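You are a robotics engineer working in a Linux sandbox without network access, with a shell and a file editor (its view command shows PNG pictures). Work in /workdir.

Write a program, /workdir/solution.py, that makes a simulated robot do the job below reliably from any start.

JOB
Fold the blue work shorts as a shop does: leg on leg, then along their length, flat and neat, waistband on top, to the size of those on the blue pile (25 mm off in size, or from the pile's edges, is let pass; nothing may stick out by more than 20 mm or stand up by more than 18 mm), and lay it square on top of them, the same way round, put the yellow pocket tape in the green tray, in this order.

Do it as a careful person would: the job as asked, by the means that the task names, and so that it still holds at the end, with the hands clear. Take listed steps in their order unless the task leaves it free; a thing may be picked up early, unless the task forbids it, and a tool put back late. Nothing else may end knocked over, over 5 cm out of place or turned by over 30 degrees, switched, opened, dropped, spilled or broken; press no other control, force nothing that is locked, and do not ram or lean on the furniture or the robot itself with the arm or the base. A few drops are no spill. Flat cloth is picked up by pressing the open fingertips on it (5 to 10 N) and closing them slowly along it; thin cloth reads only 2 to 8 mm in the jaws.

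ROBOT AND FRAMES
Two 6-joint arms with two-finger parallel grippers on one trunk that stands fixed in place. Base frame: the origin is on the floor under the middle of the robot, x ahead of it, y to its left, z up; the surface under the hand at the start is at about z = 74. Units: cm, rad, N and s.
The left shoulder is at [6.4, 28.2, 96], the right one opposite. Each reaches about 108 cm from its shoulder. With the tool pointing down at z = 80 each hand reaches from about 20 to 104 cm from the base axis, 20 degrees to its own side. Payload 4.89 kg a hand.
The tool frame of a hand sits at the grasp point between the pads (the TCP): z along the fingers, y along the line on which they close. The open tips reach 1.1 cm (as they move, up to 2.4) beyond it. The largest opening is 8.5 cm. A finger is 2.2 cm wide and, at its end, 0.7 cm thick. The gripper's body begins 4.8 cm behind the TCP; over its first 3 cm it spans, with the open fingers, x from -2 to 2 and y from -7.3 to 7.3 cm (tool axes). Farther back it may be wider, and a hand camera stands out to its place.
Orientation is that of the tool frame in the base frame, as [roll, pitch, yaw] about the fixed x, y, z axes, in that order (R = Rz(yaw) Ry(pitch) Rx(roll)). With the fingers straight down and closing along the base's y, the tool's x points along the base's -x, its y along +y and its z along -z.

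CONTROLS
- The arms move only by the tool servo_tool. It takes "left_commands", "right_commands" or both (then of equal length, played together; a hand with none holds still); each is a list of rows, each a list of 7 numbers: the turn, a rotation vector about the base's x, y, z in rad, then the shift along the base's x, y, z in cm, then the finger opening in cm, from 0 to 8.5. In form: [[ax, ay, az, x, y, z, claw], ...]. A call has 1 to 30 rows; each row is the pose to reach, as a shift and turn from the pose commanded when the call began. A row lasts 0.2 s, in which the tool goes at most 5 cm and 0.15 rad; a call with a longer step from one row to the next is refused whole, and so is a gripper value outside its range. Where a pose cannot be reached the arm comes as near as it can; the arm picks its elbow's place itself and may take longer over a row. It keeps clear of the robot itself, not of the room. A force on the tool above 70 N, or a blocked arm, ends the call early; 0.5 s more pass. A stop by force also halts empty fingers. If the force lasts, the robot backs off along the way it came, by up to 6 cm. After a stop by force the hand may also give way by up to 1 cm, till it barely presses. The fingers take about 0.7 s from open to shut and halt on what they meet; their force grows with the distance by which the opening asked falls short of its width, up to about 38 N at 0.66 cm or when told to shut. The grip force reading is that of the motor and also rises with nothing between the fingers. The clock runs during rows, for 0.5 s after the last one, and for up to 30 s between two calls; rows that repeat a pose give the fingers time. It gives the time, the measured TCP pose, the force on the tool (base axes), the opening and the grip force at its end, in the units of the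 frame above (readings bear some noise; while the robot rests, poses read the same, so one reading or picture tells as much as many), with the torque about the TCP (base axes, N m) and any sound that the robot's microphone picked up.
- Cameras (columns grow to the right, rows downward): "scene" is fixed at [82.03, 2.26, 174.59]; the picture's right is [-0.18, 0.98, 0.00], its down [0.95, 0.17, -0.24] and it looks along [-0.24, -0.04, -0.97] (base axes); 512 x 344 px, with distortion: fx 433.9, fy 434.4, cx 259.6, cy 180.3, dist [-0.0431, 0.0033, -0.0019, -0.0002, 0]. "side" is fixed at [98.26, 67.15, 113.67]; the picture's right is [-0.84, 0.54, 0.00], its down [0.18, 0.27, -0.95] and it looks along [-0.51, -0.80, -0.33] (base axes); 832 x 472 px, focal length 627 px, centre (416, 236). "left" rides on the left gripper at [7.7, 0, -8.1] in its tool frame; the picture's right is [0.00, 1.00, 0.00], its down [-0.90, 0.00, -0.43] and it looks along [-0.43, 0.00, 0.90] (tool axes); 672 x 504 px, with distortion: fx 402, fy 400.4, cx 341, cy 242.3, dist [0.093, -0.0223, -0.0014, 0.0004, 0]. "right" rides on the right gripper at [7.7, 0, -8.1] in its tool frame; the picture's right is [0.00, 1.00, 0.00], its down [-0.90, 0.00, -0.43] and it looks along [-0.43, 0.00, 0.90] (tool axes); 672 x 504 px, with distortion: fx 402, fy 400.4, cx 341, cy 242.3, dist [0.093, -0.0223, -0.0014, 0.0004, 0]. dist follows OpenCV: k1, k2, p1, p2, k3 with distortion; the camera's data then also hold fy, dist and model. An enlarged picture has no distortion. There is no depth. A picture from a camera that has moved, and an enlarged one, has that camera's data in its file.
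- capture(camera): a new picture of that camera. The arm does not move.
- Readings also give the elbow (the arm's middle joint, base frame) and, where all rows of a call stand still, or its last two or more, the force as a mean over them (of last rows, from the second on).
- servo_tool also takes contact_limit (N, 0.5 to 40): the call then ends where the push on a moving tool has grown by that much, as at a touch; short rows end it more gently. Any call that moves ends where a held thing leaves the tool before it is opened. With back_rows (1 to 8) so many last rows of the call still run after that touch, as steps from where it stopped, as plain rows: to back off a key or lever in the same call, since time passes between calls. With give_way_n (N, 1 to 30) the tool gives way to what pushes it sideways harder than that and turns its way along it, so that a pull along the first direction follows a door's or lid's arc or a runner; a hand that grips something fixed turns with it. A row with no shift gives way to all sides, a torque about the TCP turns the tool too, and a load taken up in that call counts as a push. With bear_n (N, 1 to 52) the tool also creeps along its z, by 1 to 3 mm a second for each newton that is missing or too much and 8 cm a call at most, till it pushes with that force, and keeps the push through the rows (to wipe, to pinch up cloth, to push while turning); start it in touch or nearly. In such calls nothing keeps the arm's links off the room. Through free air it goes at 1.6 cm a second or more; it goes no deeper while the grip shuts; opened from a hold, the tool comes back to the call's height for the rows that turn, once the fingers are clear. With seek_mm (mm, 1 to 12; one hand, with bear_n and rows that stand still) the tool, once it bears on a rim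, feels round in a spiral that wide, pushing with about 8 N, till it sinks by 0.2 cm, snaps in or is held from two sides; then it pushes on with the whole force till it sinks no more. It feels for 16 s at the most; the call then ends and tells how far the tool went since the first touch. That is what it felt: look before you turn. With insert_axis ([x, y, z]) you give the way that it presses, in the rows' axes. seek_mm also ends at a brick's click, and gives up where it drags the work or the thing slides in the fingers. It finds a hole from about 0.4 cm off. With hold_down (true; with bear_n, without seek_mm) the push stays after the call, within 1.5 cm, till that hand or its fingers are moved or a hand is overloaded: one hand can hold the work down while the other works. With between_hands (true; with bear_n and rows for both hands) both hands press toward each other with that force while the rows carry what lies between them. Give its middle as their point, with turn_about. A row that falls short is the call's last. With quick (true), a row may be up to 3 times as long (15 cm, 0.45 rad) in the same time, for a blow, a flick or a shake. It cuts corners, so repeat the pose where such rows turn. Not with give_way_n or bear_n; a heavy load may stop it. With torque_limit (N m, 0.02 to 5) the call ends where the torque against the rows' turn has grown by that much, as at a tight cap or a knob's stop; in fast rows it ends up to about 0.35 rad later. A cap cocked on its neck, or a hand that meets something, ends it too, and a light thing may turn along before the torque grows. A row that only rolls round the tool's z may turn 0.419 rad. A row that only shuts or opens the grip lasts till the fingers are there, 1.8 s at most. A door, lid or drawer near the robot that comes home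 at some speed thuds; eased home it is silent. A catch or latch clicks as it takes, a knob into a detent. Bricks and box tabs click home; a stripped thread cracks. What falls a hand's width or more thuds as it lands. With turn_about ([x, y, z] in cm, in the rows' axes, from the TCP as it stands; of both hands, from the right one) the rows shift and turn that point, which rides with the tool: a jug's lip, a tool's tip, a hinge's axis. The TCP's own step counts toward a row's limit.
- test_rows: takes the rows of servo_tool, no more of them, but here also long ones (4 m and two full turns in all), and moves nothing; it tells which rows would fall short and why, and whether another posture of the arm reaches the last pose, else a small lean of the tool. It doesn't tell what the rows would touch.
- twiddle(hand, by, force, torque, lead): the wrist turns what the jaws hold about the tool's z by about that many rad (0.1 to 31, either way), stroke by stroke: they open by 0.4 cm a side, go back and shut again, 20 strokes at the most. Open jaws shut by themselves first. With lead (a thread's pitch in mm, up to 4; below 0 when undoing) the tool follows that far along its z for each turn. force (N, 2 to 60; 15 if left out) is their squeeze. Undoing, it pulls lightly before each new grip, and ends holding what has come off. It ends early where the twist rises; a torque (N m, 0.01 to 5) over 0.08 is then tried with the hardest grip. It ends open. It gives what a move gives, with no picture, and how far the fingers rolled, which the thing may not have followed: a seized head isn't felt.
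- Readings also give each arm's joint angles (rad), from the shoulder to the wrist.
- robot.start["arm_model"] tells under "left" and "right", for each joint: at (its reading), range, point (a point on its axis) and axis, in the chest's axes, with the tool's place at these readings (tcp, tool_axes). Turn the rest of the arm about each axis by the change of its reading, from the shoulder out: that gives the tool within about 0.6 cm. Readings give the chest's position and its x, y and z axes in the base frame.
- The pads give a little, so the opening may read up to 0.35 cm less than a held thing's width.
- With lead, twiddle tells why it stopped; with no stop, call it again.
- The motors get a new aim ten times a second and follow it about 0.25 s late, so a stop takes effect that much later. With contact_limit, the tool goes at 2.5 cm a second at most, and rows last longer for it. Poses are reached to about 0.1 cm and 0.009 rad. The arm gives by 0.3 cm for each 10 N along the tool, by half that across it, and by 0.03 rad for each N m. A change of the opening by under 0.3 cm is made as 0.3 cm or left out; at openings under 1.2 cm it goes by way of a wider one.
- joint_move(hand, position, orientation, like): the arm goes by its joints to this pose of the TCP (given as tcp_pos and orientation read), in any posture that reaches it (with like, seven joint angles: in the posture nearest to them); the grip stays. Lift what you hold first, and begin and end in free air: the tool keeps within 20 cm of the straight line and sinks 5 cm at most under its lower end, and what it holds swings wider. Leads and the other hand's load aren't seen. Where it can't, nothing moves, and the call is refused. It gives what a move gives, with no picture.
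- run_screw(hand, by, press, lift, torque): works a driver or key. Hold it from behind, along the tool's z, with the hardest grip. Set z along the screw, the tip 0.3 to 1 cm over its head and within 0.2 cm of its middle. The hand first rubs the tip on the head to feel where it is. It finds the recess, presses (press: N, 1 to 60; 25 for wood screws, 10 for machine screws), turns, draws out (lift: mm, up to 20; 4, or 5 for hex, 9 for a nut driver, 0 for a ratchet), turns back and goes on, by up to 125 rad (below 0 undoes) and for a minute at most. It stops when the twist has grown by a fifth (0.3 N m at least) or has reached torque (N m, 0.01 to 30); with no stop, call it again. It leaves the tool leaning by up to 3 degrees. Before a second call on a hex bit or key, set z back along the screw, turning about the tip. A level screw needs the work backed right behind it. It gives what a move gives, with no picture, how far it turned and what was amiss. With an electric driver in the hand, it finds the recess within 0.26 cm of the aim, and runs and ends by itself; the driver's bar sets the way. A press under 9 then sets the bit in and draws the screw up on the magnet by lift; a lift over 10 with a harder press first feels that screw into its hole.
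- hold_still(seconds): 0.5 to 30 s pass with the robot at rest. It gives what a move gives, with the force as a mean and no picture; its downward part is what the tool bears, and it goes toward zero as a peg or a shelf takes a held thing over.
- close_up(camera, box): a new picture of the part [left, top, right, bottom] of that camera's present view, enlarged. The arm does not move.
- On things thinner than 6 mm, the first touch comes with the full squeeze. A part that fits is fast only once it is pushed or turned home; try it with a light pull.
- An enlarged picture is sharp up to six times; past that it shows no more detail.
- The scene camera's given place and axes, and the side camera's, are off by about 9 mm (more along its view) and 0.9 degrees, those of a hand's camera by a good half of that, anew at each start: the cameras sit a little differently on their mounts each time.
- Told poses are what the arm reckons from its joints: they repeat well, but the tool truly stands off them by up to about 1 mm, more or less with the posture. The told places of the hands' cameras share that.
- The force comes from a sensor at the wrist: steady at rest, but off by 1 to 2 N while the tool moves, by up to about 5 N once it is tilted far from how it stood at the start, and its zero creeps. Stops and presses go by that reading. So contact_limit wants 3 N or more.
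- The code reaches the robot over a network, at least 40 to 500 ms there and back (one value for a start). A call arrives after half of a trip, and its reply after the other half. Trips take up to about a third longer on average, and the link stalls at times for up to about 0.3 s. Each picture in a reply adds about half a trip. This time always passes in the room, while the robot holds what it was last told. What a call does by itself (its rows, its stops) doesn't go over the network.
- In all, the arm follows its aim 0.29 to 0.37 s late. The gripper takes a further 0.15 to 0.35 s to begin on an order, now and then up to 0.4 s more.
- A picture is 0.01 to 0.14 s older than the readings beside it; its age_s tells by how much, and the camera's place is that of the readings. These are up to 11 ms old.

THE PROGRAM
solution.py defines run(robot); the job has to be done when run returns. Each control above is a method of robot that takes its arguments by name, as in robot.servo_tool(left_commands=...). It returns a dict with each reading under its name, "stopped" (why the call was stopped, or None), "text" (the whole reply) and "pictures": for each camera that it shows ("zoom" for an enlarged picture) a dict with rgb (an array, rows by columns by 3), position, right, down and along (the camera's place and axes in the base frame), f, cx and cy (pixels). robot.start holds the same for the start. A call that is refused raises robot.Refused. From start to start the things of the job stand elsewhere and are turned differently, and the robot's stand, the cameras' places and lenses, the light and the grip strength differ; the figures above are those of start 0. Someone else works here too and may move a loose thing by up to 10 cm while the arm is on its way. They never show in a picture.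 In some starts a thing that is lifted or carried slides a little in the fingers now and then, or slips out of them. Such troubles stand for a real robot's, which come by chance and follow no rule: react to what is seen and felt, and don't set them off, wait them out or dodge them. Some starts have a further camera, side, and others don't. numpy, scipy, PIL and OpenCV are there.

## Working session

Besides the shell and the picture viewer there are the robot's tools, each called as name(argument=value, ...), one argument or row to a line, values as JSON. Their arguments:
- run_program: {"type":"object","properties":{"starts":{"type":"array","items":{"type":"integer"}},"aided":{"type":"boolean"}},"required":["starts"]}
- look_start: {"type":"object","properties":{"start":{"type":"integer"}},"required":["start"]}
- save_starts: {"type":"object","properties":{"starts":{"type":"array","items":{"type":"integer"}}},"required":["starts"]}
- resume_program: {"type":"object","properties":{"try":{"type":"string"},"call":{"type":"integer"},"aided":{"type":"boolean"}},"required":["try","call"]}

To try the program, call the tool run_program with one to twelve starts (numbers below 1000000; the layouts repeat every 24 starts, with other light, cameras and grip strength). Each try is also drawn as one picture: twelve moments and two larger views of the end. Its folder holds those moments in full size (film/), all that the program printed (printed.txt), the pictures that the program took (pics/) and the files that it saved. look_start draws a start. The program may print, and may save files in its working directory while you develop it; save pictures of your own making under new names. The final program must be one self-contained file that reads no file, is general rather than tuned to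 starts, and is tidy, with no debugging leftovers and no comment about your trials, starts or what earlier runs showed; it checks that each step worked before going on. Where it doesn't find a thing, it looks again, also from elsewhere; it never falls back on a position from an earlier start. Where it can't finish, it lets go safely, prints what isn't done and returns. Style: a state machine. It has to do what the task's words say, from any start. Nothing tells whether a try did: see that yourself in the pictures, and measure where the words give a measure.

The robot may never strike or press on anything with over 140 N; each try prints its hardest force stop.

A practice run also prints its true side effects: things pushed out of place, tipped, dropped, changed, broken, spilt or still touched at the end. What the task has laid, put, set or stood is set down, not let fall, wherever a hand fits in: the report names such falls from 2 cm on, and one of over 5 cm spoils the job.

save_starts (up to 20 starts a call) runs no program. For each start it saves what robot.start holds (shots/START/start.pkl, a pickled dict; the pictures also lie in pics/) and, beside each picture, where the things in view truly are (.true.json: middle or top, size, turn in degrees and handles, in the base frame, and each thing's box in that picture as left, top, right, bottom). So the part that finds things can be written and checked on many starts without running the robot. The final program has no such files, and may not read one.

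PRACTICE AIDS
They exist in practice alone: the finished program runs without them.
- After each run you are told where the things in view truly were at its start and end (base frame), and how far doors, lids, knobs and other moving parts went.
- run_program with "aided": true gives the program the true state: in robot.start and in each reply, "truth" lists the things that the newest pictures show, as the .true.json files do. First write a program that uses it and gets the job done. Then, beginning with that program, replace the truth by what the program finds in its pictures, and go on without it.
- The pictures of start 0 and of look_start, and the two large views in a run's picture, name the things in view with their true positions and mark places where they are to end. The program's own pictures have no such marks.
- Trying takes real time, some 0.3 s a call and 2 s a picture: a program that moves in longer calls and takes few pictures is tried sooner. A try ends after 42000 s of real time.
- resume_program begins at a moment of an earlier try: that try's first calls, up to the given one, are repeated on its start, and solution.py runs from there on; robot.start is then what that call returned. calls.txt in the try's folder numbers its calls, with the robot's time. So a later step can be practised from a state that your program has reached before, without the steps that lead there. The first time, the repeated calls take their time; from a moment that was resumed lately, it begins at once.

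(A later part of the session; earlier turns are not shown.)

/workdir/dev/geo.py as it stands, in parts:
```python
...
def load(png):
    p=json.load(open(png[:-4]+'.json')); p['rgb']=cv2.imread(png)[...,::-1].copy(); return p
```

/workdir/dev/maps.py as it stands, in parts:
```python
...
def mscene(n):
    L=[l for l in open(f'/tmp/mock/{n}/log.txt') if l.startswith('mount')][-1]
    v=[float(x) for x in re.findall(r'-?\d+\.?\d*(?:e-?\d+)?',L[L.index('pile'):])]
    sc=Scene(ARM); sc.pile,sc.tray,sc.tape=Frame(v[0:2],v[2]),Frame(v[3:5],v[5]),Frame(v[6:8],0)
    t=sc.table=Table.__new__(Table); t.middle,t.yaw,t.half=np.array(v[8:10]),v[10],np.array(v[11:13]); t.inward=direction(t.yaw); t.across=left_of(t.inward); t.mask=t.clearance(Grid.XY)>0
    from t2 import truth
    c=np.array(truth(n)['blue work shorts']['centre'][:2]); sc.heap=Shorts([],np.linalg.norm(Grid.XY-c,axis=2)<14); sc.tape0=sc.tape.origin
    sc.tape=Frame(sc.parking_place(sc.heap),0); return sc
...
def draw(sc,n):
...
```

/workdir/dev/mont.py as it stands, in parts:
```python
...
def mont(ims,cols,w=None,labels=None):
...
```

```bash
cd /workdir/dev; sed -n 736,792p job.py; cat ideal.py; cat all.sh; cat mk.sh; cat mock.py | head -150
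```

```text
        """Both hands stretch the shorts, swing them out and draw them back onto the table."""
        hands, height, table, frame = self.hands, self.SPREAD_HEIGHT, self.scene.table, self.scene.place_to_spread()
        self.where = frame.place((16.0, 0.0))

        def farthest(span):
            return first(ahead for ahead in np.arange(height + 5.0, -20.0, -1.0) if hands.abreast(frame, ahead + 2.0, span, height)
                         and (frame.place((ahead, 0.0)) - table.middle) @ table.inward < table.half[0] - 4.0) or 0.0

        hands.carry(hands.abreast(frame, farthest(68.0) - 22.0, min(hands.span(), 58.0), height, 25.0), 10.0, 8.0).run()
        span = hands.tighten(70.0) - 1.5
        frame = self.scene.place_to_spread(span)
        move = hands.follow(self.body.move(), [hands.abreast(frame, farthest(span), span, height, 25.0)], 7.5)
        hands.follow(move, [hands.abreast(frame, 3.0, span, 3.1)], 5.5)
        hands.follow(move, [hands.abreast(frame, 0.0, span, 1.2)], 2.0).run()
        hands.check_holds()
        self.lay = Lay(frame, [tip[:2] for tip in hands.tips().values()], False)
        hands.let_go(self.body.move(), HANDS, 4.0).run()
        return State.INSPECT

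    def open_out(self):
        """Both hands take the waist's corners and draw the shorts out flat, legs trailing."""
        hands = self.hands
        pinches = self.corner_pinches(self.shorts.two_corners(self.lay.frame, 0.5), 5.0)
        if not pinches:
            return State.REGRIP
        self.pinch(pinches, ease=1.3)
        frame = self.scene.place_to_open_out()
        self.where = frame.place((-22.0, 0.0))

        def path(span):
            return hands.longest_drape({h: at(frame.place((0.0, -SIDE[h] * span / 2)), TABLE_Z + 0.7) for h in HANDS}, frame.yaw, LENGTH - 2.5, 61.0)

        hands.carry(first(path(min(hands.span(), 29.0)) or []), 20.0, 7.0).run()
        hands.follow(self.body.move(), path(hands.tighten(WAIST + 2.0) - 0.8)).run()
        hands.check_holds()
        self.lay = Lay(Frame(frame.origin, frame.yaw + 180.0), [tip[:2] for tip in hands.tips().values()], True)
        hands.unpinch()
        return State.INSPECT

    # -- folding

    def leg_on_leg(self):
        """Lifted by both ends of the centre seam, the shorts hang leg on leg."""
        hands = self.hands
        if self.seam:
            top, crotch = Frame(self.seam[0], heading(self.seam[0] - self.seam[1])).place([(-1.7, self.SEAM_SHIFT), (3.2 - dist(*self.seam), self.SEAM_SHIFT)])
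        else:
            top, crotch = self.doubled.place([(-2.5, 2.4), (3.2 - RISE, 2.4)])
        yaw, span = heading(top - crotch), dist(top, crotch) + 0.3
        options = [(*hands.pinch_pair({h: (top, yaw), OTHER[h]: (crotch, yaw)}, leans=(-20, -10, 0, 10, 20)), h) for h in HANDS]
        for _, pinches, waist_hand in sorted((option for option in options if option[1]), key=lambda option: option[0] - 20.0 * SIDE[option[2]]):
            frame = self.scene.place_to_double(waist_hand, self.DROOP)
            ends = {waist_hand: at(frame.place((-3.2, 2.0)), TABLE_Z + 1.5), OTHER[waist_hand]: at(frame.place((-3.2 - span, 2.0)), TABLE_Z + 1.5)}
            hands.note_twist(pinches)
            path = hands.longest_drape(ends, frame.yaw + 90.0 - self.DROOP, 33.5, 50.0, 45.0 * SIDE[waist_hand])
            if path:
                self.pinch(pinches, rows=10)
"""mock with the cloth set to its ideal state after each step: checks reach and plans per layout"""
from mock import *
def go(n,slips=()):
    d=f'/tmp/mock/{n}'; os.makedirs(d,exist_ok=True); os.chdir(d); os.system('rm -f *')
    spec=importlib.util.spec_from_file_location('sol','/workdir/solution.py'); sol=importlib.util.module_from_spec(spec); spec.loader.exec_module(sol)
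    m=Mock(n,None,slips); S=sol.State; notes=[]
    def put(frame,ab,z=74.3): c=m.cloth; c.x=np.c_[frame.place(ab),np.full(len(ab),z)]; c.v[:]=0; c.awake=0
    class J(sol.Dev):
        FORCED=0
        def step(s,state):
            w=len(m.warn); nxt=super().step(state); a,b=-m.cloth.uv[:,0],m.cloth.uv[:,1]; sc=s.scene
            if state is S.SPREAD:
                span=50. if s.visits[state]==1 else 63.; f=sc.place_to_spread(span); t=np.clip((-a-28.7)/17.8,0,1); s.lay=sol.Lay(f,list(f.place([(0,-span/2),(0,span/2)])),False)
                A=37+np.maximum(a,-28.7)-t*(10*abs(b)/29.7); B=b*(1+t*0.15)*(span/63)
                if span==50: B=B*np.interp(a,(-28,0),(1.15,0.45))
                else: B=B-3*A/37
                put(f,np.c_[A,B]); notes.append('spread %s %.0f'%(f.origin,f.yaw))
            if state is S.OPEN_OUT and nxt is S.INSPECT: f=sc.place_to_open_out(); put(f,np.c_[a+2,b]); notes.append('open %s %.0f'%(f.origin,f.yaw))
            if state is S.LAY_DOUBLED and nxt is S.CHECK_LEGS: put(s.doubled,np.c_[a,abs(b)]); notes.append('double %s %.0f'%(s.doubled.origin,s.doubled.yaw))
            if state is S.FLING:
                put(sc.pile,np.c_[abs(a+26.8)+5.5,abs(b)],77.8); g=sol.far_edge(s.body.capture('scene'),sc.pile,sc.table)-s.pile_edge; notes.append('lanes %d %d'%((~np.isnan(g)).sum(),(~np.isnan(s.pile_edge)).sum())); nxt=S.STACK
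            if state is S.STACK: put(sc.pile,np.c_[abs(a+26.8),abs(b)],77.8)
            if len(m.warn)>w:
                ws=[x for x in m.warn[w:] if 'overstretch' not in x]
                if ws: notes.append('WARN %s %s'%(state.name,ws[::max(1,len(ws)//2)][:3]))
            return nxt
        def swing(s,reach,span):
            r=super().swing(reach,span); s.reach=reach; return r
        def pinch(s,pinches,**k):
            if s.trail[-1]=='OPEN_OUT': notes.append('waist tilt %s yaw %s'%([round(np.degrees(np.arccos(-p.pose.rot[2,2]))) for p in pinches.values()],[round(p.yaw-s.lay.frame.yaw) for p in pinches.values()]))
            super().pinch(pinches,**k)
    j=J(m); old=j.hands.longest_drape
    def ld(ends,drag,depth,longest,roll=0.0):
        p=old(ends,drag,depth,longest,roll)
        if p: notes.append('run%.0f'%min(sol.dist(p[0][h].tip[:2],p[-1][h].tip[:2]) for h in p[0]))
        return p
    j.hands.longest_drape=ld; j.run(); print('## layout',n,'reach',getattr(j,'reach',None),'|',' | '.join(notes))
for n in map(int,sys.argv[1].split(',')): go(n,[float(x) for x in sys.argv[2].split(',')] if len(sys.argv)>2 else ())
cd /workdir/dev; sh mk.sh ${3:-e13.py}
(python3 ideal.py $1 > /tmp/m1.txt 2>&1 &  python3 ideal.py $2 > /tmp/m2.txt 2>&1; wait); cat /tmp/m1.txt /tmp/m2.txt | grep -v '^STACK [0-9]\|^FLING [0-9]' | uniq -c | sed 's/^ *1 //; s/SURVEY CALIBRATE PARK_TAPE INSPECT LIFT_HEAP TAKE_TAIL SPREAD INSPECT/../; s/OPEN_OUT INSPECT LEG_ON_LEG LAY_DOUBLED CHECK_LEGS FOLD FLING STACK CHECK_STACK STOW_TAPE CHECK_TAPE/OK/' | cut -c1-520
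cd /workdir/dev; cat core.py job.py dbg.py $1 > ../solution.py
"""kinematic robot + crude one-layer cloth, to catch bugs offline"""
import sys,os,pickle,json,importlib.util,copy
sys.path.insert(0,'/workdir/dev')
import numpy as np, cv2
from scipy.spatial import Delaunay
from scipy.spatial.transform import Rotation
import core as C
from t2 import truth as shot_truth
HALF=[(0,18.8),(4,19),(27,27.2),(46.5,29.7),(46.5,5.5),(28.7,0)]
PILES={0:(84.8,-33.2,6.5),1:(87.7,-42.8,-9.5),2:(94.4,-22.3,16.4),4:(86,-24,0),14:(92,-23,-10),16:(86,-39,5),18:(85,-24,-5),20:(90,-25,5)}
class Refused(Exception): pass
class Cloth:
    def __init__(s,centre,rng):
        poly=np.array(HALF+[(a,-b) for a,b in HALF[-2::-1]],np.float32)
        rim=C.along_outline(poly,3.6); g=np.array([(a,b) for a in np.arange(3,54,3.5) for b in np.arange(-31.5,32,3.5) if cv2.pointPolygonTest(poly,(float(a),float(b)),True)>2])
        s.uv=np.vstack([rim,g]); T=Delaunay(s.uv).simplices
        s.T=np.array([t for t in T if cv2.pointPolygonTest(poly,tuple(map(float,s.uv[t].mean(0))),True)>0.2])
        E=np.unique(np.sort(np.vstack([s.T[:,[0,1]],s.T[:,[1,2]],s.T[:,[0,2]]]),1),axis=0); s.E=E
        n=len(s.uv); s.L=np.linalg.norm(s.uv[E[:,0]]-s.uv[E[:,1]],axis=1)
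        from scipy.sparse import coo_matrix, csgraph
        d=np.linalg.norm(s.uv[:,None]-s.uv,axis=2); mid=(s.uv[:,None]+s.uv)/2
        ok=(d<11)&~((mid[...,0]>29)&(s.uv[:,None,1]*s.uv[None,:,1]<0)); s.geo=csgraph.shortest_path(np.where(ok,d,0))
        s.B=np.argwhere(np.triu(ok&(d>5.5)&(d<7.6))); s.LB=d[s.B[:,0],s.B[:,1]]
        mk=lambda E:coo_matrix((np.r_[np.ones(len(E)),-np.ones(len(E))],(np.r_[E[:,0],E[:,1]],np.r_[np.arange(len(E)),np.arange(len(E))])),(n,len(E))).tocsr()
        s.M=mk(E); s.MB=mk(s.B); s.MT=s.M.T.tocsr(); s.MBT=s.MB.T.tocsr()
        s.own=[np.argmin(np.linalg.norm(s.uv-p,axis=1)) for p in ((46.5,30),(46.5,-30),(0,-18.8),(0,18.8),(0,0))]
        D=Delaunay(s.uv); s.lines=[]
        for q in (np.linspace((4,-18.5),(4,18.5),20),np.linspace((4,0),(28.3,0),14)):
            k=D.find_simplex(q); w=np.einsum('nij,nj->ni',D.transform[k,:2],q-D.transform[k,2]); s.lines.append((D.simplices[k],np.c_[w,1-w.sum(1)]))
        x=s.uv.copy(); z=np.zeros(n)
        for nrm,off in (((0.35,-0.94),16),((-0.9,-0.43),-16),((0.1,1.0),21),((1,-0.2),44)):
            nrm=C.unit(nrm); dd=x@nrm-off; x=x-2*np.maximum(dd,0)[:,None]*nrm
        x=(x-(x.min(0)+x.max(0))/2)@C.turn(C.UP,180+rng.uniform(-30,30))[:2,:2].T+centre
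        s.x=np.c_[x,np.full(n,74.3)]; s.v=np.zeros((n,3)); s.pins={}; s.awake=0
    def step(s,floor,pins,dt=0.0125):
        s.v[:,2]-=981*dt; s.v*=0.985; p=s.x+s.v*dt; fl=floor(s.x); touch=(p[:,2]<fl)&(s.x[:,2]>fl-4)
        p[touch,:2]=s.x[touch,:2]
        for it in range(8):
            d=s.MT@p; l=np.sqrt((d*d).sum(1))+1e-9; p-=s.M@(d*(0.27*(l-s.L)/l)[:,None])
            if it%4==0: d=s.MBT@p; l=np.sqrt((d*d).sum(1))+1e-9; p-=s.MB@(d*(0.006*(l-s.LB)/l)[:,None])
            for i,q in pins:
                p[i]=q; 
                if it%4==3:
                    d=p-q; l=np.sqrt((d*d).sum(1))+1e-9; p-=d*(np.maximum(l-s.geo[i],0)/l)[:,None]
            p[touch,2]=np.maximum(p[touch,2],fl[touch])
        d=p[touch,:2]-s.x[touch,:2]; l=np.linalg.norm(d,axis=1,keepdims=True)+1e-9; p[touch,:2]=s.x[touch,:2]+d*np.maximum(l-0.06,0)/l
        s.v=(p-s.x)/dt; s.v[touch]*=0.3; s.x=p
class Mock:
    Refused=Refused
    def __init__(s,n,variant=None,slips=()):
        s.variant=variant; s.layout=n; s.start=st=pickle.load(open(f'/workdir/shots/{n}/start.pkl','rb')); th=shot_truth(n); s.t=0; s.slips=list(slips); s.calls=0
        tr=th.get('green tray',{'centre':[42.1,-15.2],'yaw':-135}); s.tray=C.Frame(tr['centre'][:2],tr['yaw']+90)
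        p=th.get('pile'); c=(*p['centre'][:2],p['yaw']+90) if p else PILES[n]; s.pile=C.Frame(C.Frame(c[:2],c[2]).place(-C.PILE_SIZE/2),c[2]); s.warn=[]
        s.tape=np.array(th['yellow pocket tape']['centre']); s.cloth=Cloth(np.array(th['blue work shorts']['centre'][:2]),np.random.default_rng(n))
        s.table=s.tray.place([(-8.5,24.5),(53,24.5),(53,-85.5),(-8.5,-85.5)])
        s.floor=np.where(C.Grid.fill(s.pile.place(C.PILE_OUTLINE)),77.5,np.where(C.Grid.fill(s.table),74.3,0.0))
        s.arm={h:C.Arm(st,h) for h in C.HANDS}; s.P={h:np.array(st[h+'_tcp_pos']) for h in C.HANDS}
        s.R={h:Rotation.from_euler('xyz',st[h+'_orientation']).as_matrix() for h in C.HANDS}; s.G={h:8.5 for h in C.HANDS}; s.held={}; s.cam=copy.deepcopy(st['pictures']); s.warn=[]
        st['truth']=s.truth(); s.film=[]
    def truth(s):
        x=s.cloth.x; o=np.round(x[s.cloth.own],1).tolist()
        return [dict(name='blue work shorts',centre=[0,0,0],own_corners=o[:4],neck=o[4],top_z=round(x[:,2].max(),1),lies_open=0)]
    def reply(s,stopped=None):
        r=dict(time=s.t,stopped=stopped,text='',truth=s.truth(),pictures={})
        for h in C.HANDS:
            k=s.held.get(h); r.update({h+'_tcp_pos':s.P[h].tolist(),h+'_orientation':Rotation.from_matrix(s.R[h]).as_euler('xyz').tolist(),h+'_wrist_force':[0,0,0],h+'_finger_force':0,
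               h+'_opening':s.G[h] if k is None else 5.1 if k=='tape' else 0.48*k[1]})
        return r
    def hold_still(s,seconds): s.t+=seconds+0.5; return s.reply()
    def servo_tool(s,quick=False,contact_limit=None,bear_n=None,**kw):
        s.calls+=1; rows={h:np.array(kw[h+'_commands']) for h in C.HANDS if h+'_commands' in kw}; base={h:(s.P[h].copy(),s.R[h].copy()) for h in rows}; n=len(next(iter(rows.values()))); s.t+=1.1
        for r in rows.values():
            d=np.diff(np.vstack([np.zeros(7),r]),axis=0); k=3 if quick else 1
            if len(r)!=n or n>30 or np.linalg.norm(d[:,3:6],axis=1).max()>5*k or np.linalg.norm(d[:,:3],axis=1).max()>0.15*k+0.01 or r[:,6].min()<0 or r[:,6].max()>8.5 or np.isnan(r).any(): raise Refused('bad rows %.2f %.2f'%(np.linalg.norm(d[:,3:6],axis=1).max(),np.linalg.norm(d[:,:3],axis=1).max()))
        for i in range(n):
            old={h:s.P[h]+1.8*s.R[h][:,2] for h in C.HANDS}; dt=0.2
            for h,r in rows.items():
                p=base[h][0]+r[i,3:6]; R=Rotation.from_rotvec(r[i,:3]).as_matrix()@base[h][1]
                if contact_limit: dt=max(dt,C.dist(p,s.P[h])/2.5)
                if not s.arm[h].reaches(p,R,0.0): s.warn.append(f'call {s.calls} row {i} {h} unreachable {p.round(0)}')
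                ax=s.arm[h].wrist(p,R)[2]
                if ax@R[:,0]>0.98: s.warn.append(f'call {s.calls} row {i} {h} joint6')
                low=min((p+R@q)[2] for q in ([0,7.3,-4.8],[0,-7.3,-4.8],[10,0,-8.1]))
                if low<75: s.warn.append(f'call {s.calls} row {i} {h} body low {low:.1f}')
                was=s.G[h]; s.P[h],s.R[h],s.G[h]=p,R,r[i,6]; tip=p+1.8*R[:,2]
                if h in s.held and s.G[h]>(5.2 if s.held[h]=='tape' else 1.5):
                    if s.held[h]=='tape': s.tape[2]=75.4
                    del s.held[h]
                elif h not in s.held and s.G[h]<4.6 and C.dist(s.tape[:2],p[:2])<1.5 and p[2]<78: s.held[h]='tape'
                elif h not in s.held and s.G[h]<0.1<was and bear_n:
                    d=np.linalg.norm(s.cloth.x-tip,axis=1); idx=[]
                    for j in np.argsort(d):
                        if d[j]<2.8 and all(s.cloth.geo[j,q]>9 for q in idx): idx.append(j)
                    if idx: s.held[h]=(idx,len(idx))
                if s.held.get(h)=='tape': s.tape=p-[0,0,1.1]
            a,b=(s.arm[h].spheres(s.P[h],s.R[h]) for h in C.HANDS); gap=(np.linalg.norm(a[:,None,:3]-b[:,:3],axis=2)-a[:,None,3]-b[:,3]).min()
            if gap<-3.5: s.warn.append(f'call {s.calls} row {i} gap {gap:.1f}')
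            hc=[h for h in s.held if s.held[h]!='tape']; s.cloth.awake=6 if hc else s.cloth.awake-1; s.t+=dt
            if s.cloth.awake>0:
                for u in np.arange(1,17)/16:
                    s.cloth.step(lambda x:C.Grid.read(s.floor,x[:,:2]),[(j,old[h]+u*(s.P[h]+1.8*s.R[h][:,2]-old[h])) for h in hc for j in s.held[h][0]])
            if s.slips and s.t>s.slips[0] and s.held:
                s.slips.pop(0); h=list(s.held)[-1]
                if s.held.pop(h)=='tape': s.tape[2]=75.4
                for _ in range(80): s.cloth.step(lambda x:C.Grid.read(s.floor,x[:,:2]),[(j,s.P[k]) for k in s.held if s.held[k]!='tape' for j in s.held[k][0]])
                return s.reply('a held thing left the tool')
            if len(hc)==2:
                over=C.dist(s.P['left'],s.P['right'])-min(s.cloth.geo[a,b] for a in s.held['left'][0] for b in s.held['right'][0])
                if contact_limit and over>-1: return s.reply('the force on the tool changed by as much as was asked')
                if over>2.5: s.warn.append(f'call {s.calls} row {i} overstretch {over:.1f}')
        return s.reply()
    def capture(s,camera):
        if camera not in s.cam: raise Refused('no such camera')
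        s.calls+=1; s.t+=0.35; p=dict(s.cam[camera])
        if camera in C.HANDS:
            R=s.R[camera]; p.update(position=s.P[camera]+R@[7.7,0,-8.1],right=R@[0,1,0],down=R@C.unit([-.9,0,-.43]),along=R@C.unit([-.43,0,.9]))
        im=np.zeros_like(p['rgb'])+np.uint8([95,95,100])
        def fill(pts,col):
            px,d=C.project(p,pts)
            if d.min()>3 and np.abs(px).max()<1500: cv2.fillPoly(im,[np.int32(px*8)],col,shift=3)
        flat=lambda q,z:np.c_[q,np.full(len(q),z)]
        for a in np.arange(-8.5,53,6.15):
            for b in np.arange(-85.5,24,5.5): fill(flat(s.tray.place([(a,b),(a+6.15,b),(a+6.15,b+5.5),(a,b+5.5)]),74),(205,192,180))
        fill(flat(s.pile.place(C.along_outline(C.PILE_OUTLINE,3)),76.8),(70,76,92)); fill(flat(s.tray.place([(-4.2,-7),(4.2,-7),(4.2,7),(-4.2,7)]),76),(30,110,45))
        ring=np.array([C.direction(a) for a in range(0,360,30)]); fill(flat(s.tape[:2]+2.5*ring,s.tape[2]+1.2),(215,160,20)); fill(flat(s.tape[:2]+1.3*ring,s.tape[2]+1.2),(35,35,38))
        for t in s.cloth.T[np.argsort(s.cloth.x[s.cloth.T,2].mean(1))]: fill(s.cloth.x[t],(70,76,92))
        for idx,w in s.cloth.lines:
            px,d=C.project(p,(s.cloth.x[idx]*w[...,None]).sum(1))
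            if d.min()>3 and np.abs(px).max()<1500: cv2.polylines(im,[np.int32(px*8)],False,(52,57,70),2,cv2.LINE_AA,3)
        p['rgb']=im; r=s.reply(); r['pictures']={camera:p}
        if camera in C.HANDS: s.film.append(im[::-1,::-1,::-1])
        return r
if __name__=='__main__':
    from mont import mont
    for n in map(int,sys.argv[1].split(',')):
        d=f'/tmp/mock/{n}'; os.makedirs(d,exist_ok=True); os.chdir(d); os.system('rm -f *')
        spec=importlib.util.spec_from_file_location('sol','/workdir/solution.py'); sol=importlib.util.module_from_spec(spec); spec.loader.exec_module(sol)
        m=Mock(n,tuple(sys.argv[2].split(',')) if len(sys.argv)>2 and sys.argv[2]!='-' else None,[float(x) for x in sys.argv[3].split(',')] if len(sys.argv)>3 else ()); sol.run(m)
        print('start',n,'t %.0f'%m.t,'warnings',len(m.warn),m.warn[::max(1,len(m.warn)//5)][:6])
        if m.film: cv2.imwrite('film.png',mont([np.ascontiguousarray(f) for f in m.film[4:]],5,340))
```

```bash
cd /workdir/dev; cat /tmp/mock/7/log.txt | grep -v '^       own' | cut -c1-200 | head -70; cat maps.py | head -40
```

```text
== SURVEY
  #1 rows 5 wall 0 t 2.1  L [ 46.1  27.  128. ] F[0 0 0] o8.50 R [ 46.1 -27.  128. ] F[0 0 0] o8.50
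  #2 capture left SURVEY
  #3 capture right SURVEY
  #4 rows 3 wall 0 t 4.5  L [ 58.1  27.  134. ] F[0 0 0] o8.50 R [ 58.1 -27.  134. ] F[0 0 0] o8.50
  #5 capture left SURVEY
  #6 capture right SURVEY
== CALIBRATE
  #7 rows 6 wall 1 t 7.5  L [ 81.   18.5 112.8] F[0 0 0] o8.50 R [ 43.3 -10.9 113.7] F[0 0 0] o8.50
  #8 capture left CALIBRATE
  #9 capture right CALIBRATE
  #10 rows 8 wall 1 t 10.9  L [89.6 24.8 95.8] F[0 0 0] o8.50 R [ 45.7 -17.5  95.7] F[0 0 0] o8.50
  #11 capture left CALIBRATE
  #12 capture right CALIBRATE
mount {'left': [-0.01, 0.06, 0.03, 0.04, 0.03, 0.06], 'right': [0.1, -0.04, 0.07, -0.04, -0.09, -0.03]} pile [ 57.1 -12. ] -33.90478419198331 tray [ 42.1 -15.1] 45.0 tape [89.7 21.2] table [79.4 -9.3]
[]
== PARK_TAPE
  #13 rows 5 wall 2 t 13.7  L [87.4 21.4 97.9] F[0 0 0] o8.50
  #14 capture left PARK_TAPE
  #15 rows 6 wall 2 t 16.3  L [89.7 21.2 81. ] F[0 0 0] o8.50 R [ 44. -46. 116.] F[0 0 0] o8.50
  #16 rows 5 wall 2 t 19.2  L [89.7 21.2 76.5] F[0 0 0] o8.50
  #17 rows 1 wall 2 t 20.5  L [89.7 21.2 76.5] F[0 0 0] o5.10
  #18 rows 22 wall 2 t 26.0  L [ 26.  -26.5  77.9] F[0 0 0] o5.10
  #19 rows 3 wall 2 t 27.7  L [ 26.  -26.5  76.4] F[0 0 0] o5.10
  #20 rows 6 wall 2 t 30.0  L [ 26.1 -26.5  82.5] F[0 0 0] o6.50
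== INSPECT
  #21 rows 10 wall 2 t 33.1  L [ 70.4  17.  122.1] F[0 0 0] o8.50 R [ 70.3 -18.8 122.1] F[0 0 0] o8.50
  #22 capture left INSPECT
  #23 capture right INSPECT
area 618.1875 seam None lay None
== LIFT_HEAP
  #24 rows 8 wall 2 t 36.6  L [74.4  5.2 76.7] F[0 0 0] o4.50
  #25 rows 13 wall 2 t 40.3  L [74.5  5.2 76.7] F[0 0 0] o1.44
  #26 rows 3 wall 2 t 42.0  L [74.4  5.2 80.7] F[0 0 0] o1.44
== TAKE_TAIL
  #27 rows 30 wall 3 t 49.1  L [ 98.7  27.9 100.9] F[0 0 0] o1.44 R [ 44. -46. 116.] F[0 0 0] o8.50
  #28 rows 8 wall 3 t 51.8  L [101.4  30.7 100.8] F[0 0 0] o1.44 R [ 69.2   3.2 111.4] F[0 0 0] o8.50
  #29 capture right TAKE_TAIL
  #30 rows 6 wall 3 t 54.4  L [101.6  30.7  88.3] F[0 0 0] o1.44 R [ 74.8  12.  108.2] F[0 0 0] o8.50
  #31 capture right TAKE_TAIL
  #32 rows 30 wall 3 t 61.9  L [84.7 13.  83.4] F[0 0 0] o3.00 R [ 44. -46. 116.] F[0 0 0] o8.50
== INSPECT
  #33 rows 7 wall 3 t 64.4  L [ 69.6  23.5 122.9] F[0 0 0] o8.50 R [ 70.  -11.4 122.9] F[0 0 0] o8.50
  #34 capture left INSPECT
  #35 capture right INSPECT
area 121.6875 seam None lay None
== LIFT_HEAP
  #36 rows 8 wall 4 t 67.8  L [80.6 15.8 76.7] F[0 0 0] o4.50
  #37 rows 13 wall 4 t 71.5  L [80.7 15.8 76.7] F[0 0 0] o5.76
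  #38 rows 3 wall 4 t 73.2  L [80.6 15.8 80.7] F[0 0 0] o5.76
== TAKE_TAIL
  #39 rows 30 wall 4 t 80.3  L [ 93.2  22.3 104. ] F[0 0 0] o5.76 R [ 44. -46. 116.] F[0 0 0] o8.50
  #40 rows 10 wall 4 t 83.4  L [101.4  30.7 100.8] F[0 0 0] o5.76 R [ 69.2   3.2 111.4] F[0 0 0] o8.50
  #41 capture right TAKE_TAIL
  #42 rows 6 wall 4 t 86.0  L [101.6  30.7  88.3] F[0 0 0] o5.76 R [ 74.8  12.  108.2] F[0 0 0] o8.50
  #43 capture right TAKE_TAIL
  #44 rows 30 wall 5 t 93.5  L [84.7 13.  83.4] F[0 0 0] o3.00 R [ 44. -46. 116.] F[0 0 0] o8.50
== INSPECT
  #45 rows 7 wall 5 t 96.0  L [ 69.6  23.5 122.9] F[0 0 0] o8.50 R [ 70.  -11.4 122.9] F[0 0 0] o8.50
  #46 capture left INSPECT
  #47 capture right INSPECT
  #48 rows 2 wall 5 t 98.2  L [ 71.7  19.6 126.6] F[0 0 0] o8.50 R [ 71.8 -17.6 126.6] F[0 0 0] o8.50
  #49 capture left INSPECT
  #50 capture right INSPECT
  #51 rows 2 wall 5 t 100.4  L [ 65.3  20.5 130.5] F[0 0 0] o8.50 R [ 65.4 -18.7 130.4] F[0 0 0] o8.50
  #52 capture left INSPECT
  #53 capture right INSPECT
== SURVEY
  #54 rows 4 wall 5 t 103.0  L [ 46.1  27.  128. ] F[0 0 0] o8.50 R [ 46.1 -27.  128. ] F[0 0 0] o8.50
  #55 capture left SURVEY
from r12 import *
def mscene(n):
    L=[l for l in open(f'/tmp/mock/{n}/log.txt') if l.startswith('mount')][-1]
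    v=[float(x) for x in re.findall(r'-?\d+\.?\d*(?:e-?\d+)?',L[L.index('pile'):])]
    sc=Scene(ARM); sc.pile,sc.tray,sc.tape=Frame(v[0:2],v[2]),Frame(v[3:5],v[5]),Frame(v[6:8],0)
    t=sc.table=Table.__new__(Table); t.middle,t.yaw,t.half=np.array(v[8:10]),v[10],np.array(v[11:13]); t.inward=direction(t.yaw); t.across=left_of(t.inward); t.mask=t.clearance(Grid.XY)>0
    from t2 import truth
    c=np.array(truth(n)['blue work shorts']['centre'][:2]); sc.heap=Shorts([],np.linalg.norm(Grid.XY-c,axis=2)<14); sc.tape0=sc.tape.origin
    sc.tape=Frame(sc.parking_place(sc.heap),0); return sc
FULL=np.vstack([HALF_SHORTS,HALF_SHORTS[-2:0:-1]*(1,-1)])
def draw(sc,n):
    im=np.zeros(Grid.SHAPE+(3,),np.uint8); im[sc.table.mask]=110; im[sc.pile_mask()]=(60,70,130); im[sc.tray_mask()]=(0,140,0); im[sc.heap.mask]=90
    dot(im,sc.tape.origin,(255,220,0),10); dot(im,sc.tape0,(140,120,0),10)
    for h in HANDS:
        for r in (90,103): poly(im,[ARM[h].base[:2]+r*direction(a) for a in range(-80,81,2)],(60,60,60),False)
    f=sc.place_to_spread(); poly(im,f.place([(0,-28),(0,28),(36,19),(36,-19)]),(255,255,255),w=2)
    o=sc.place_to_open_out(); poly(im,o.place(FULL+(2,0)),(255,80,80),w=2)
    out='%d tape %s spread %s %.0f open %s %.0f'%(n,sc.tape.origin,f.origin,f.yaw,o.origin,o.yaw)
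    for h,col in (('left',(0,255,255)),('right',(255,0,255))):
        d=sc.place_to_double(h,36.0); poly(im,d.place(HALF_SHORTS),col,w=2); out+=' %s %s %.0f'%(h,d.origin,d.yaw)
    print(out); return show(im[40:620,:500])
if __name__=='__main__':
    cv2.imwrite('/tmp/a.png',mont([draw(mscene(n),n) for n in map(int,sys.argv[1].split(','))],3,580))
```

```bash
cd /workdir/dev; python3 - <<'E'
from maps import *
import pickle
ims=[draw(mscene(n),n) for n in (7,2,4)]
for c in (29,31):
    p=pickle.load(open(f'/tmp/mock/7/cap{c:03d}.pkl','rb')); ims.append(cv2.imdecode(p['rgb'],1)[::-1,::-1,::-1].copy())
cv2.imwrite('/tmp/a.png',mont(ims,3,520))
E
grep own /tmp/mock/7/log.txt | sed -n 14,20p
```

```text
7 tape [ 26.  -26.5] spread [71. 22.] -45 open [93. -4.] -35 left [103.  28.] 15 right [101.  -8.] -55
2 tape [ 67.  -11.5] spread [65. 26.] -0 open [97. 22.] 0 left [97. 36.] 0 right [105.   6.] -55
4 tape [ 57.  -11.5] spread [55. 26.] -0 open [93. 20.] -5 left [87. 40.] 5 right [97.  6.] -55
       own [[67.1, 1.6, 74.3], [86.3, -10.3, 74.3], [71.1, -2.1, 74.3], [98.3, -4.4, 74.3]] neck [81.6, -6.3, 74.3] top 78.4 open 0
       own [[67.0, 2.0, 74.3], [86.1, -10.0, 74.3], [71.0, -0.5, 74.4], [98.2, -4.4, 74.3]] neck [81.1, -5.9, 74.3] top 78.9 open 0
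       own [[91.9, 22.4, 74.3], [98.2, 26.6, 74.7], [97.2, 29.4, 91.5], [88.9, 15.5, 74.3]] neck [96.1, 25.3, 85.9] top 99.2 open 0
       own [[93.7, 24.6, 74.3], [101.3, 30.2, 74.7], [100.9, 32.7, 91.4], [95.1, 21.8, 74.3]] neck [99.4, 29.6, 85.6] top 99.2 open 0
       own [[92.6, 24.3, 74.3], [101.2, 29.0, 74.3], [102.4, 32.8, 78.8], [96.0, 22.0, 74.3]] neck [96.6, 30.9, 74.3] top 86.6 open 0
       own [[84.4, 14.5, 74.3], [86.0, 13.9, 74.3], [83.6, 10.9, 74.3], [79.5, 13.8, 74.3]] neck [87.2, 13.9, 74.8] top 78.8 open 0
       own [[84.4, 14.5, 74.3], [86.0, 13.9, 74.3], [83.6, 10.9, 74.3], [79.5, 13.8, 74.3]] neck [87.2, 13.9, 74.8] top 78.8 open 0
```

View /tmp/a.png

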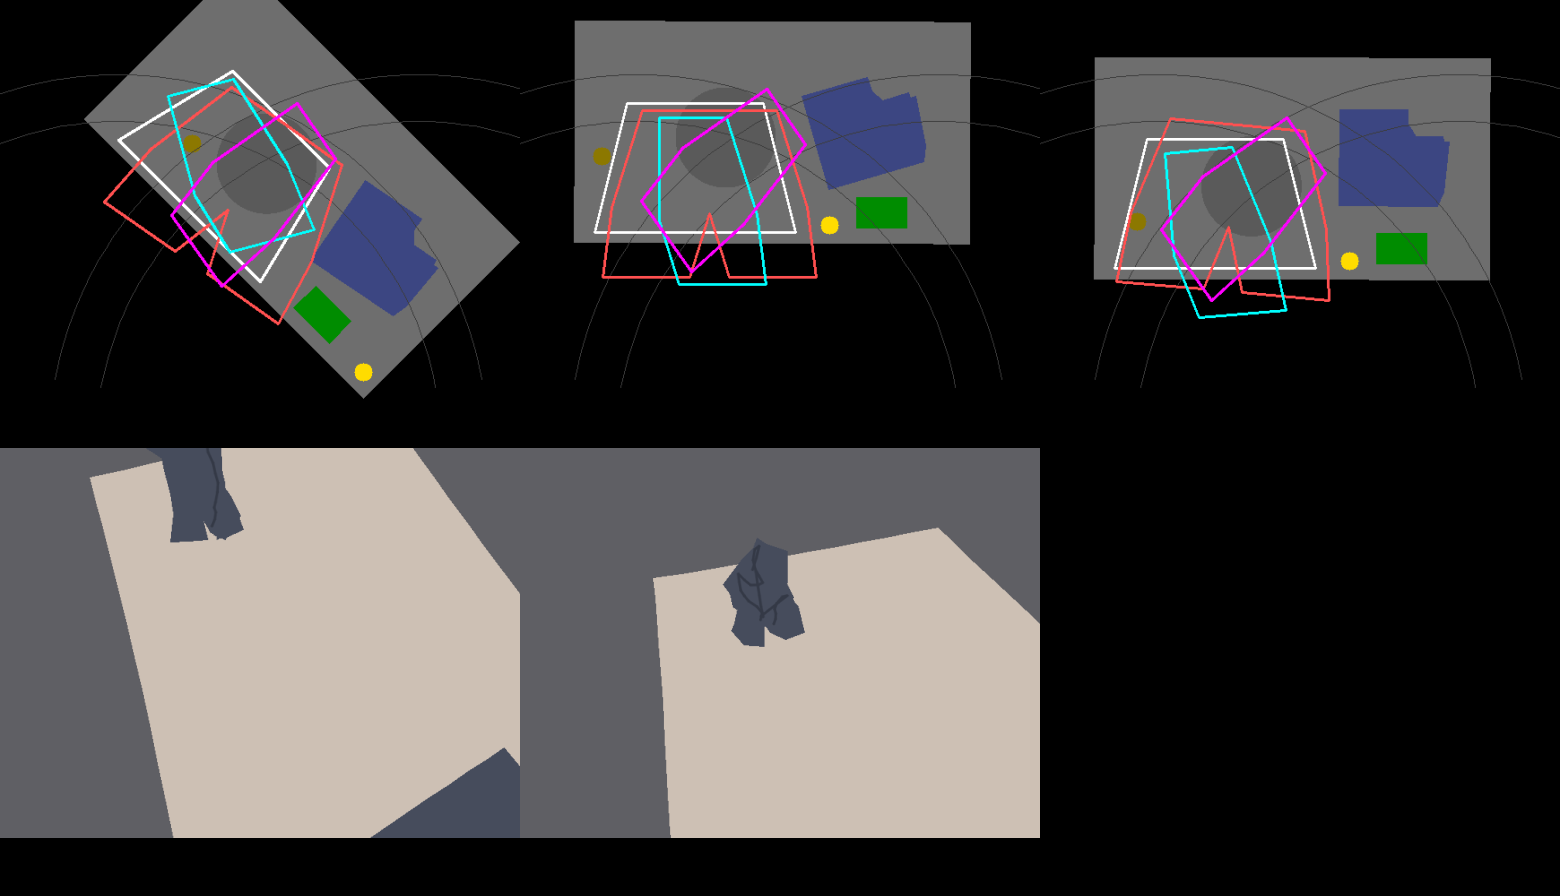

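```bash
cd /workdir/runs; for s in 24 28 30 31 49 71; do echo "## $s"; awk '/^== TAKE_TAIL/{f=1;next} /^== /{f=0} f' 014_start$s/log.txt | grep 'rows' | cut -c1-170 | head -7; done; cd ../dev; cat s3.py | head -30
```

```text
## 24
  #27 rows 30 wall 1385 t 50.5  L [ 73.2  44.3 101. ] F[ 0.  -0.9 -1.3] o0.45 R [ 44. -46. 116.] F[ 0.3 -0.5 -0.3] o8.52
  #28 rows 8 wall 1481 t 53.1  L [ 73.3  48.3 101. ] F[-0.1 -0.1 -1.2] o0.45 R [ 65.6   8.2 111.4] F[ 0.2 -0.5 -0.2] o8.52
  #30 rows 7 wall 1578 t 55.6  R [62.  14.7 76.7] F[ 0.2 -0.5 -0.1] o4.47
  #31 rows 12 wall 1956 t 65.2  R [62.1 14.7 76.7] F[ 0.4 -0.4  7.2] o0.75
  #32 rows 2 wall 2029 t 67.2  R [61.9 14.8 80.3] F[ 0.4 -0.4 -1.1] o0.24
## 28
  #27 rows 30 wall 1085 t 47.0  L [ 73.   43.5 101. ] F[-0.5 -0.3 -0.6] o0.48 R [ 44. -46. 116.] F[ 0.6 -0.3  0. ] o8.53
  #28 rows 9 wall 1261 t 49.7  L [ 73.   51.5 101. ] F[-0.2 -0.2 -1.5] o0.48 R [ 63.6   9.8 110.9] F[ 0.2  0.  -0.1] o8.53
  #30 rows 7 wall 1406 t 52.2  R [67.9 14.4 76.7] F[ 0.7 -0.2  1.7] o4.52
  #31 rows 12 wall 1629 t 57.0  R [67.9 14.4 76.8] F[-0.2  0.7  7.4] o0.13
  #32 rows 2 wall 1681 t 58.2  R [67.9 14.3 80.2] F[ 0.2 -0.6 -0.2] o0.08
  #33 rows 8 wall 1797 t 61.2  R [67.9 14.4 82.2] F[ 0.6 -0.2 -0.4] o3.00
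  #36 rows 30 wall 2058 t 68.4  L [ 72.3  20.4 119.4] F[-0.2  0.1 -1.9] o0.48 R [ 44. -46. 116.] F[ 0.7 -0.2 -0.4] o8.53
## 30
  #27 rows 30 wall 1448 t 60.8  L [ 61.  41. 101.] F[ 0.4 -0.6 -0.9] o0.48 R [ 44. -46. 116.] F[-0.3  0.   0. ] o8.52
  #28 rows 9 wall 1612 t 64.7  L [ 61.2  48.9 101. ] F[ 0.7 -0.7 -1.1] o0.48 R [ 56.    9.8 111.7] F[-0.7  0.   0.1] o8.52
  #30 rows 7 wall 1759 t 68.8  R [54.3 15.3 76.7] F[-0.2  0.1  0. ] o4.52
  #31 rows 12 wall 1965 t 73.8  R [54.4 15.5 76.8] F[0.6 2.  7.2] o0.24
  #32 rows 2 wall 2029 t 75.3  R [54.3 15.1 80.3] F[ 0.  -0.4 -1.4] o0.24
## 31
  #33 rows 30 wall 1331 t 52.5  L [ 96.8  24.  101. ] F[0.5 1.2 0.5] o0.63 R [ 44.  -46.1 116. ] F[ 0.1  0.3 -0.3] o8.52
  #34 rows 9 wall 1456 t 55.1  L [101.9  29.7 100.7] F[ 1.   1.2 -0.5] o0.63 R [ 70.    2.1 111.4] F[-0.7 -0.4 -0.1] o8.52
  #36 rows 7 wall 1559 t 57.4  R [77.7  7.7 76.8] F[-0.2 -0.6  4. ] o4.53
  #37 rows 12 wall 1911 t 64.6  R [77.8  7.7 77.2] F[0.  0.5 7.1] o0.45
  #38 rows 2 wall 1963 t 65.7  R [77.7  7.6 80.2] F[ 0.2  0.  -0.5] o0.33
## 49
  #30 rows 30 wall 1232 t 54.1 stopped in row 14 (left hand): the held thing left the tool; the commanded pose is now the measured one L [ 70. -10. 132.] F[-1.1  1.2 -0.2
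  #39 rows 30 wall 1946 t 74.9  L [ 73.   40.9 101.1] F[-0.2 -0.6 -1.8] o0.60 R [ 55.9 -21.8 113.9] F[-0.3  0.3  0.2] o8.52
  #40 rows 4 wall 2037 t 77.6  L [ 73.  41. 101.] F[-0.4 -0.9 -1.2] o0.60 R [ 67.7   2.3 111.7] F[-0.4  0.3  0. ] o8.52
  #42 rows 7 wall 2133 t 80.4  R [62.8  4.7 76.7] F[ 0.  -0.3  0.5] o4.52
  #43 rows 12 wall 2517 t 88.7  R [62.9  4.7 76.7] F[ 0.9 -0.1  6.1] o0.72
  #44 rows 2 wall 2616 t 90.7  R [62.7  4.6 80.4] F[ 0.  -0.1 -0.4] o0.33
## 71
  #36 rows 30 wall 990 t 56.5  L [ 76.9  35.  101. ] F[ 0.2 -0.1 -0.8] o0.53 R [ 44.  -46.  115.9] F[ 0.5 -0.5  0.7] o8.52
  #37 rows 9 wall 1175 t 59.3  L [ 77.1  42.9 101. ] F[-0.5 -0.1 -1.1] o0.53 R [ 69.4   3.3 111.5] F[-0.4 -0.2  0.3] o8.52
  #39 rows 7 wall 1329 t 61.9  R [68.9  8.3 76.7] F[-0.2 -0.4  1.4] o4.51
  #40 rows 12 wall 1814 t 71.5  R [69.   8.4 76.8] F[-1.6  0.4  7.3] o0.89
  #41 rows 2 wall 1875 t 72.7  R [68.8  8.3 80.3] F[ 0.1 -0.2 -0.7] o0.84
  #45 rows 30 wall 2202 t 81.7  L [ 76.9  31.2 104.1] F[ 0.2 -0.3 -0.6] o0.53 R [ 43.9 -46.  116. ] F[ 0.  -0.2  0.4] o8.52
  #46 rows 10 wall 2337 t 84.7  L [ 77.  43. 101.] F[-0.2  0.1 -1.2] o0.53 R [ 69.4   3.3 111.4] F[-0.2 -0.1  0.2] o8.52
import re,sys,glob
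rows=[]
for f in glob.glob('/workdir/runs/01[14]*/log.txt'):
    prev=None
    for l in open(f):
        if l.startswith('=='): tag=l.split()[1]
        m=re.match(r'  #(\d+) rows (\d+) wall (\d+) t ([\d.]+)',l)
        if m:
            H=re.findall(r'([LR]) \[\s*(\S+)\s+(\S+)\s+(\S+)\s*\] F\[\s*(\S+)\s+(\S+)\s+(\S+?)\s*\] o(\S+)',l)
            if m[2]=='12' and prev and H and all(float(h[7])<2 for h in H) and all(float(h[7])>4 for h in prev[1]):
                P={h[0]:h for h in prev[1]}
                rows.append((float(m[4])-prev[0],f[14:25],tag[:5],['%s z%s F%s -> z%s F%s o%s'%(h[0],P[h[0]][3],P[h[0]][6],h[3],h[6],h[7]) for h in H if h[0] in P]))
            prev=(float(m[4]),H)
for r in sorted(rows): print('%.1f'%r[0],*r[1:])
```

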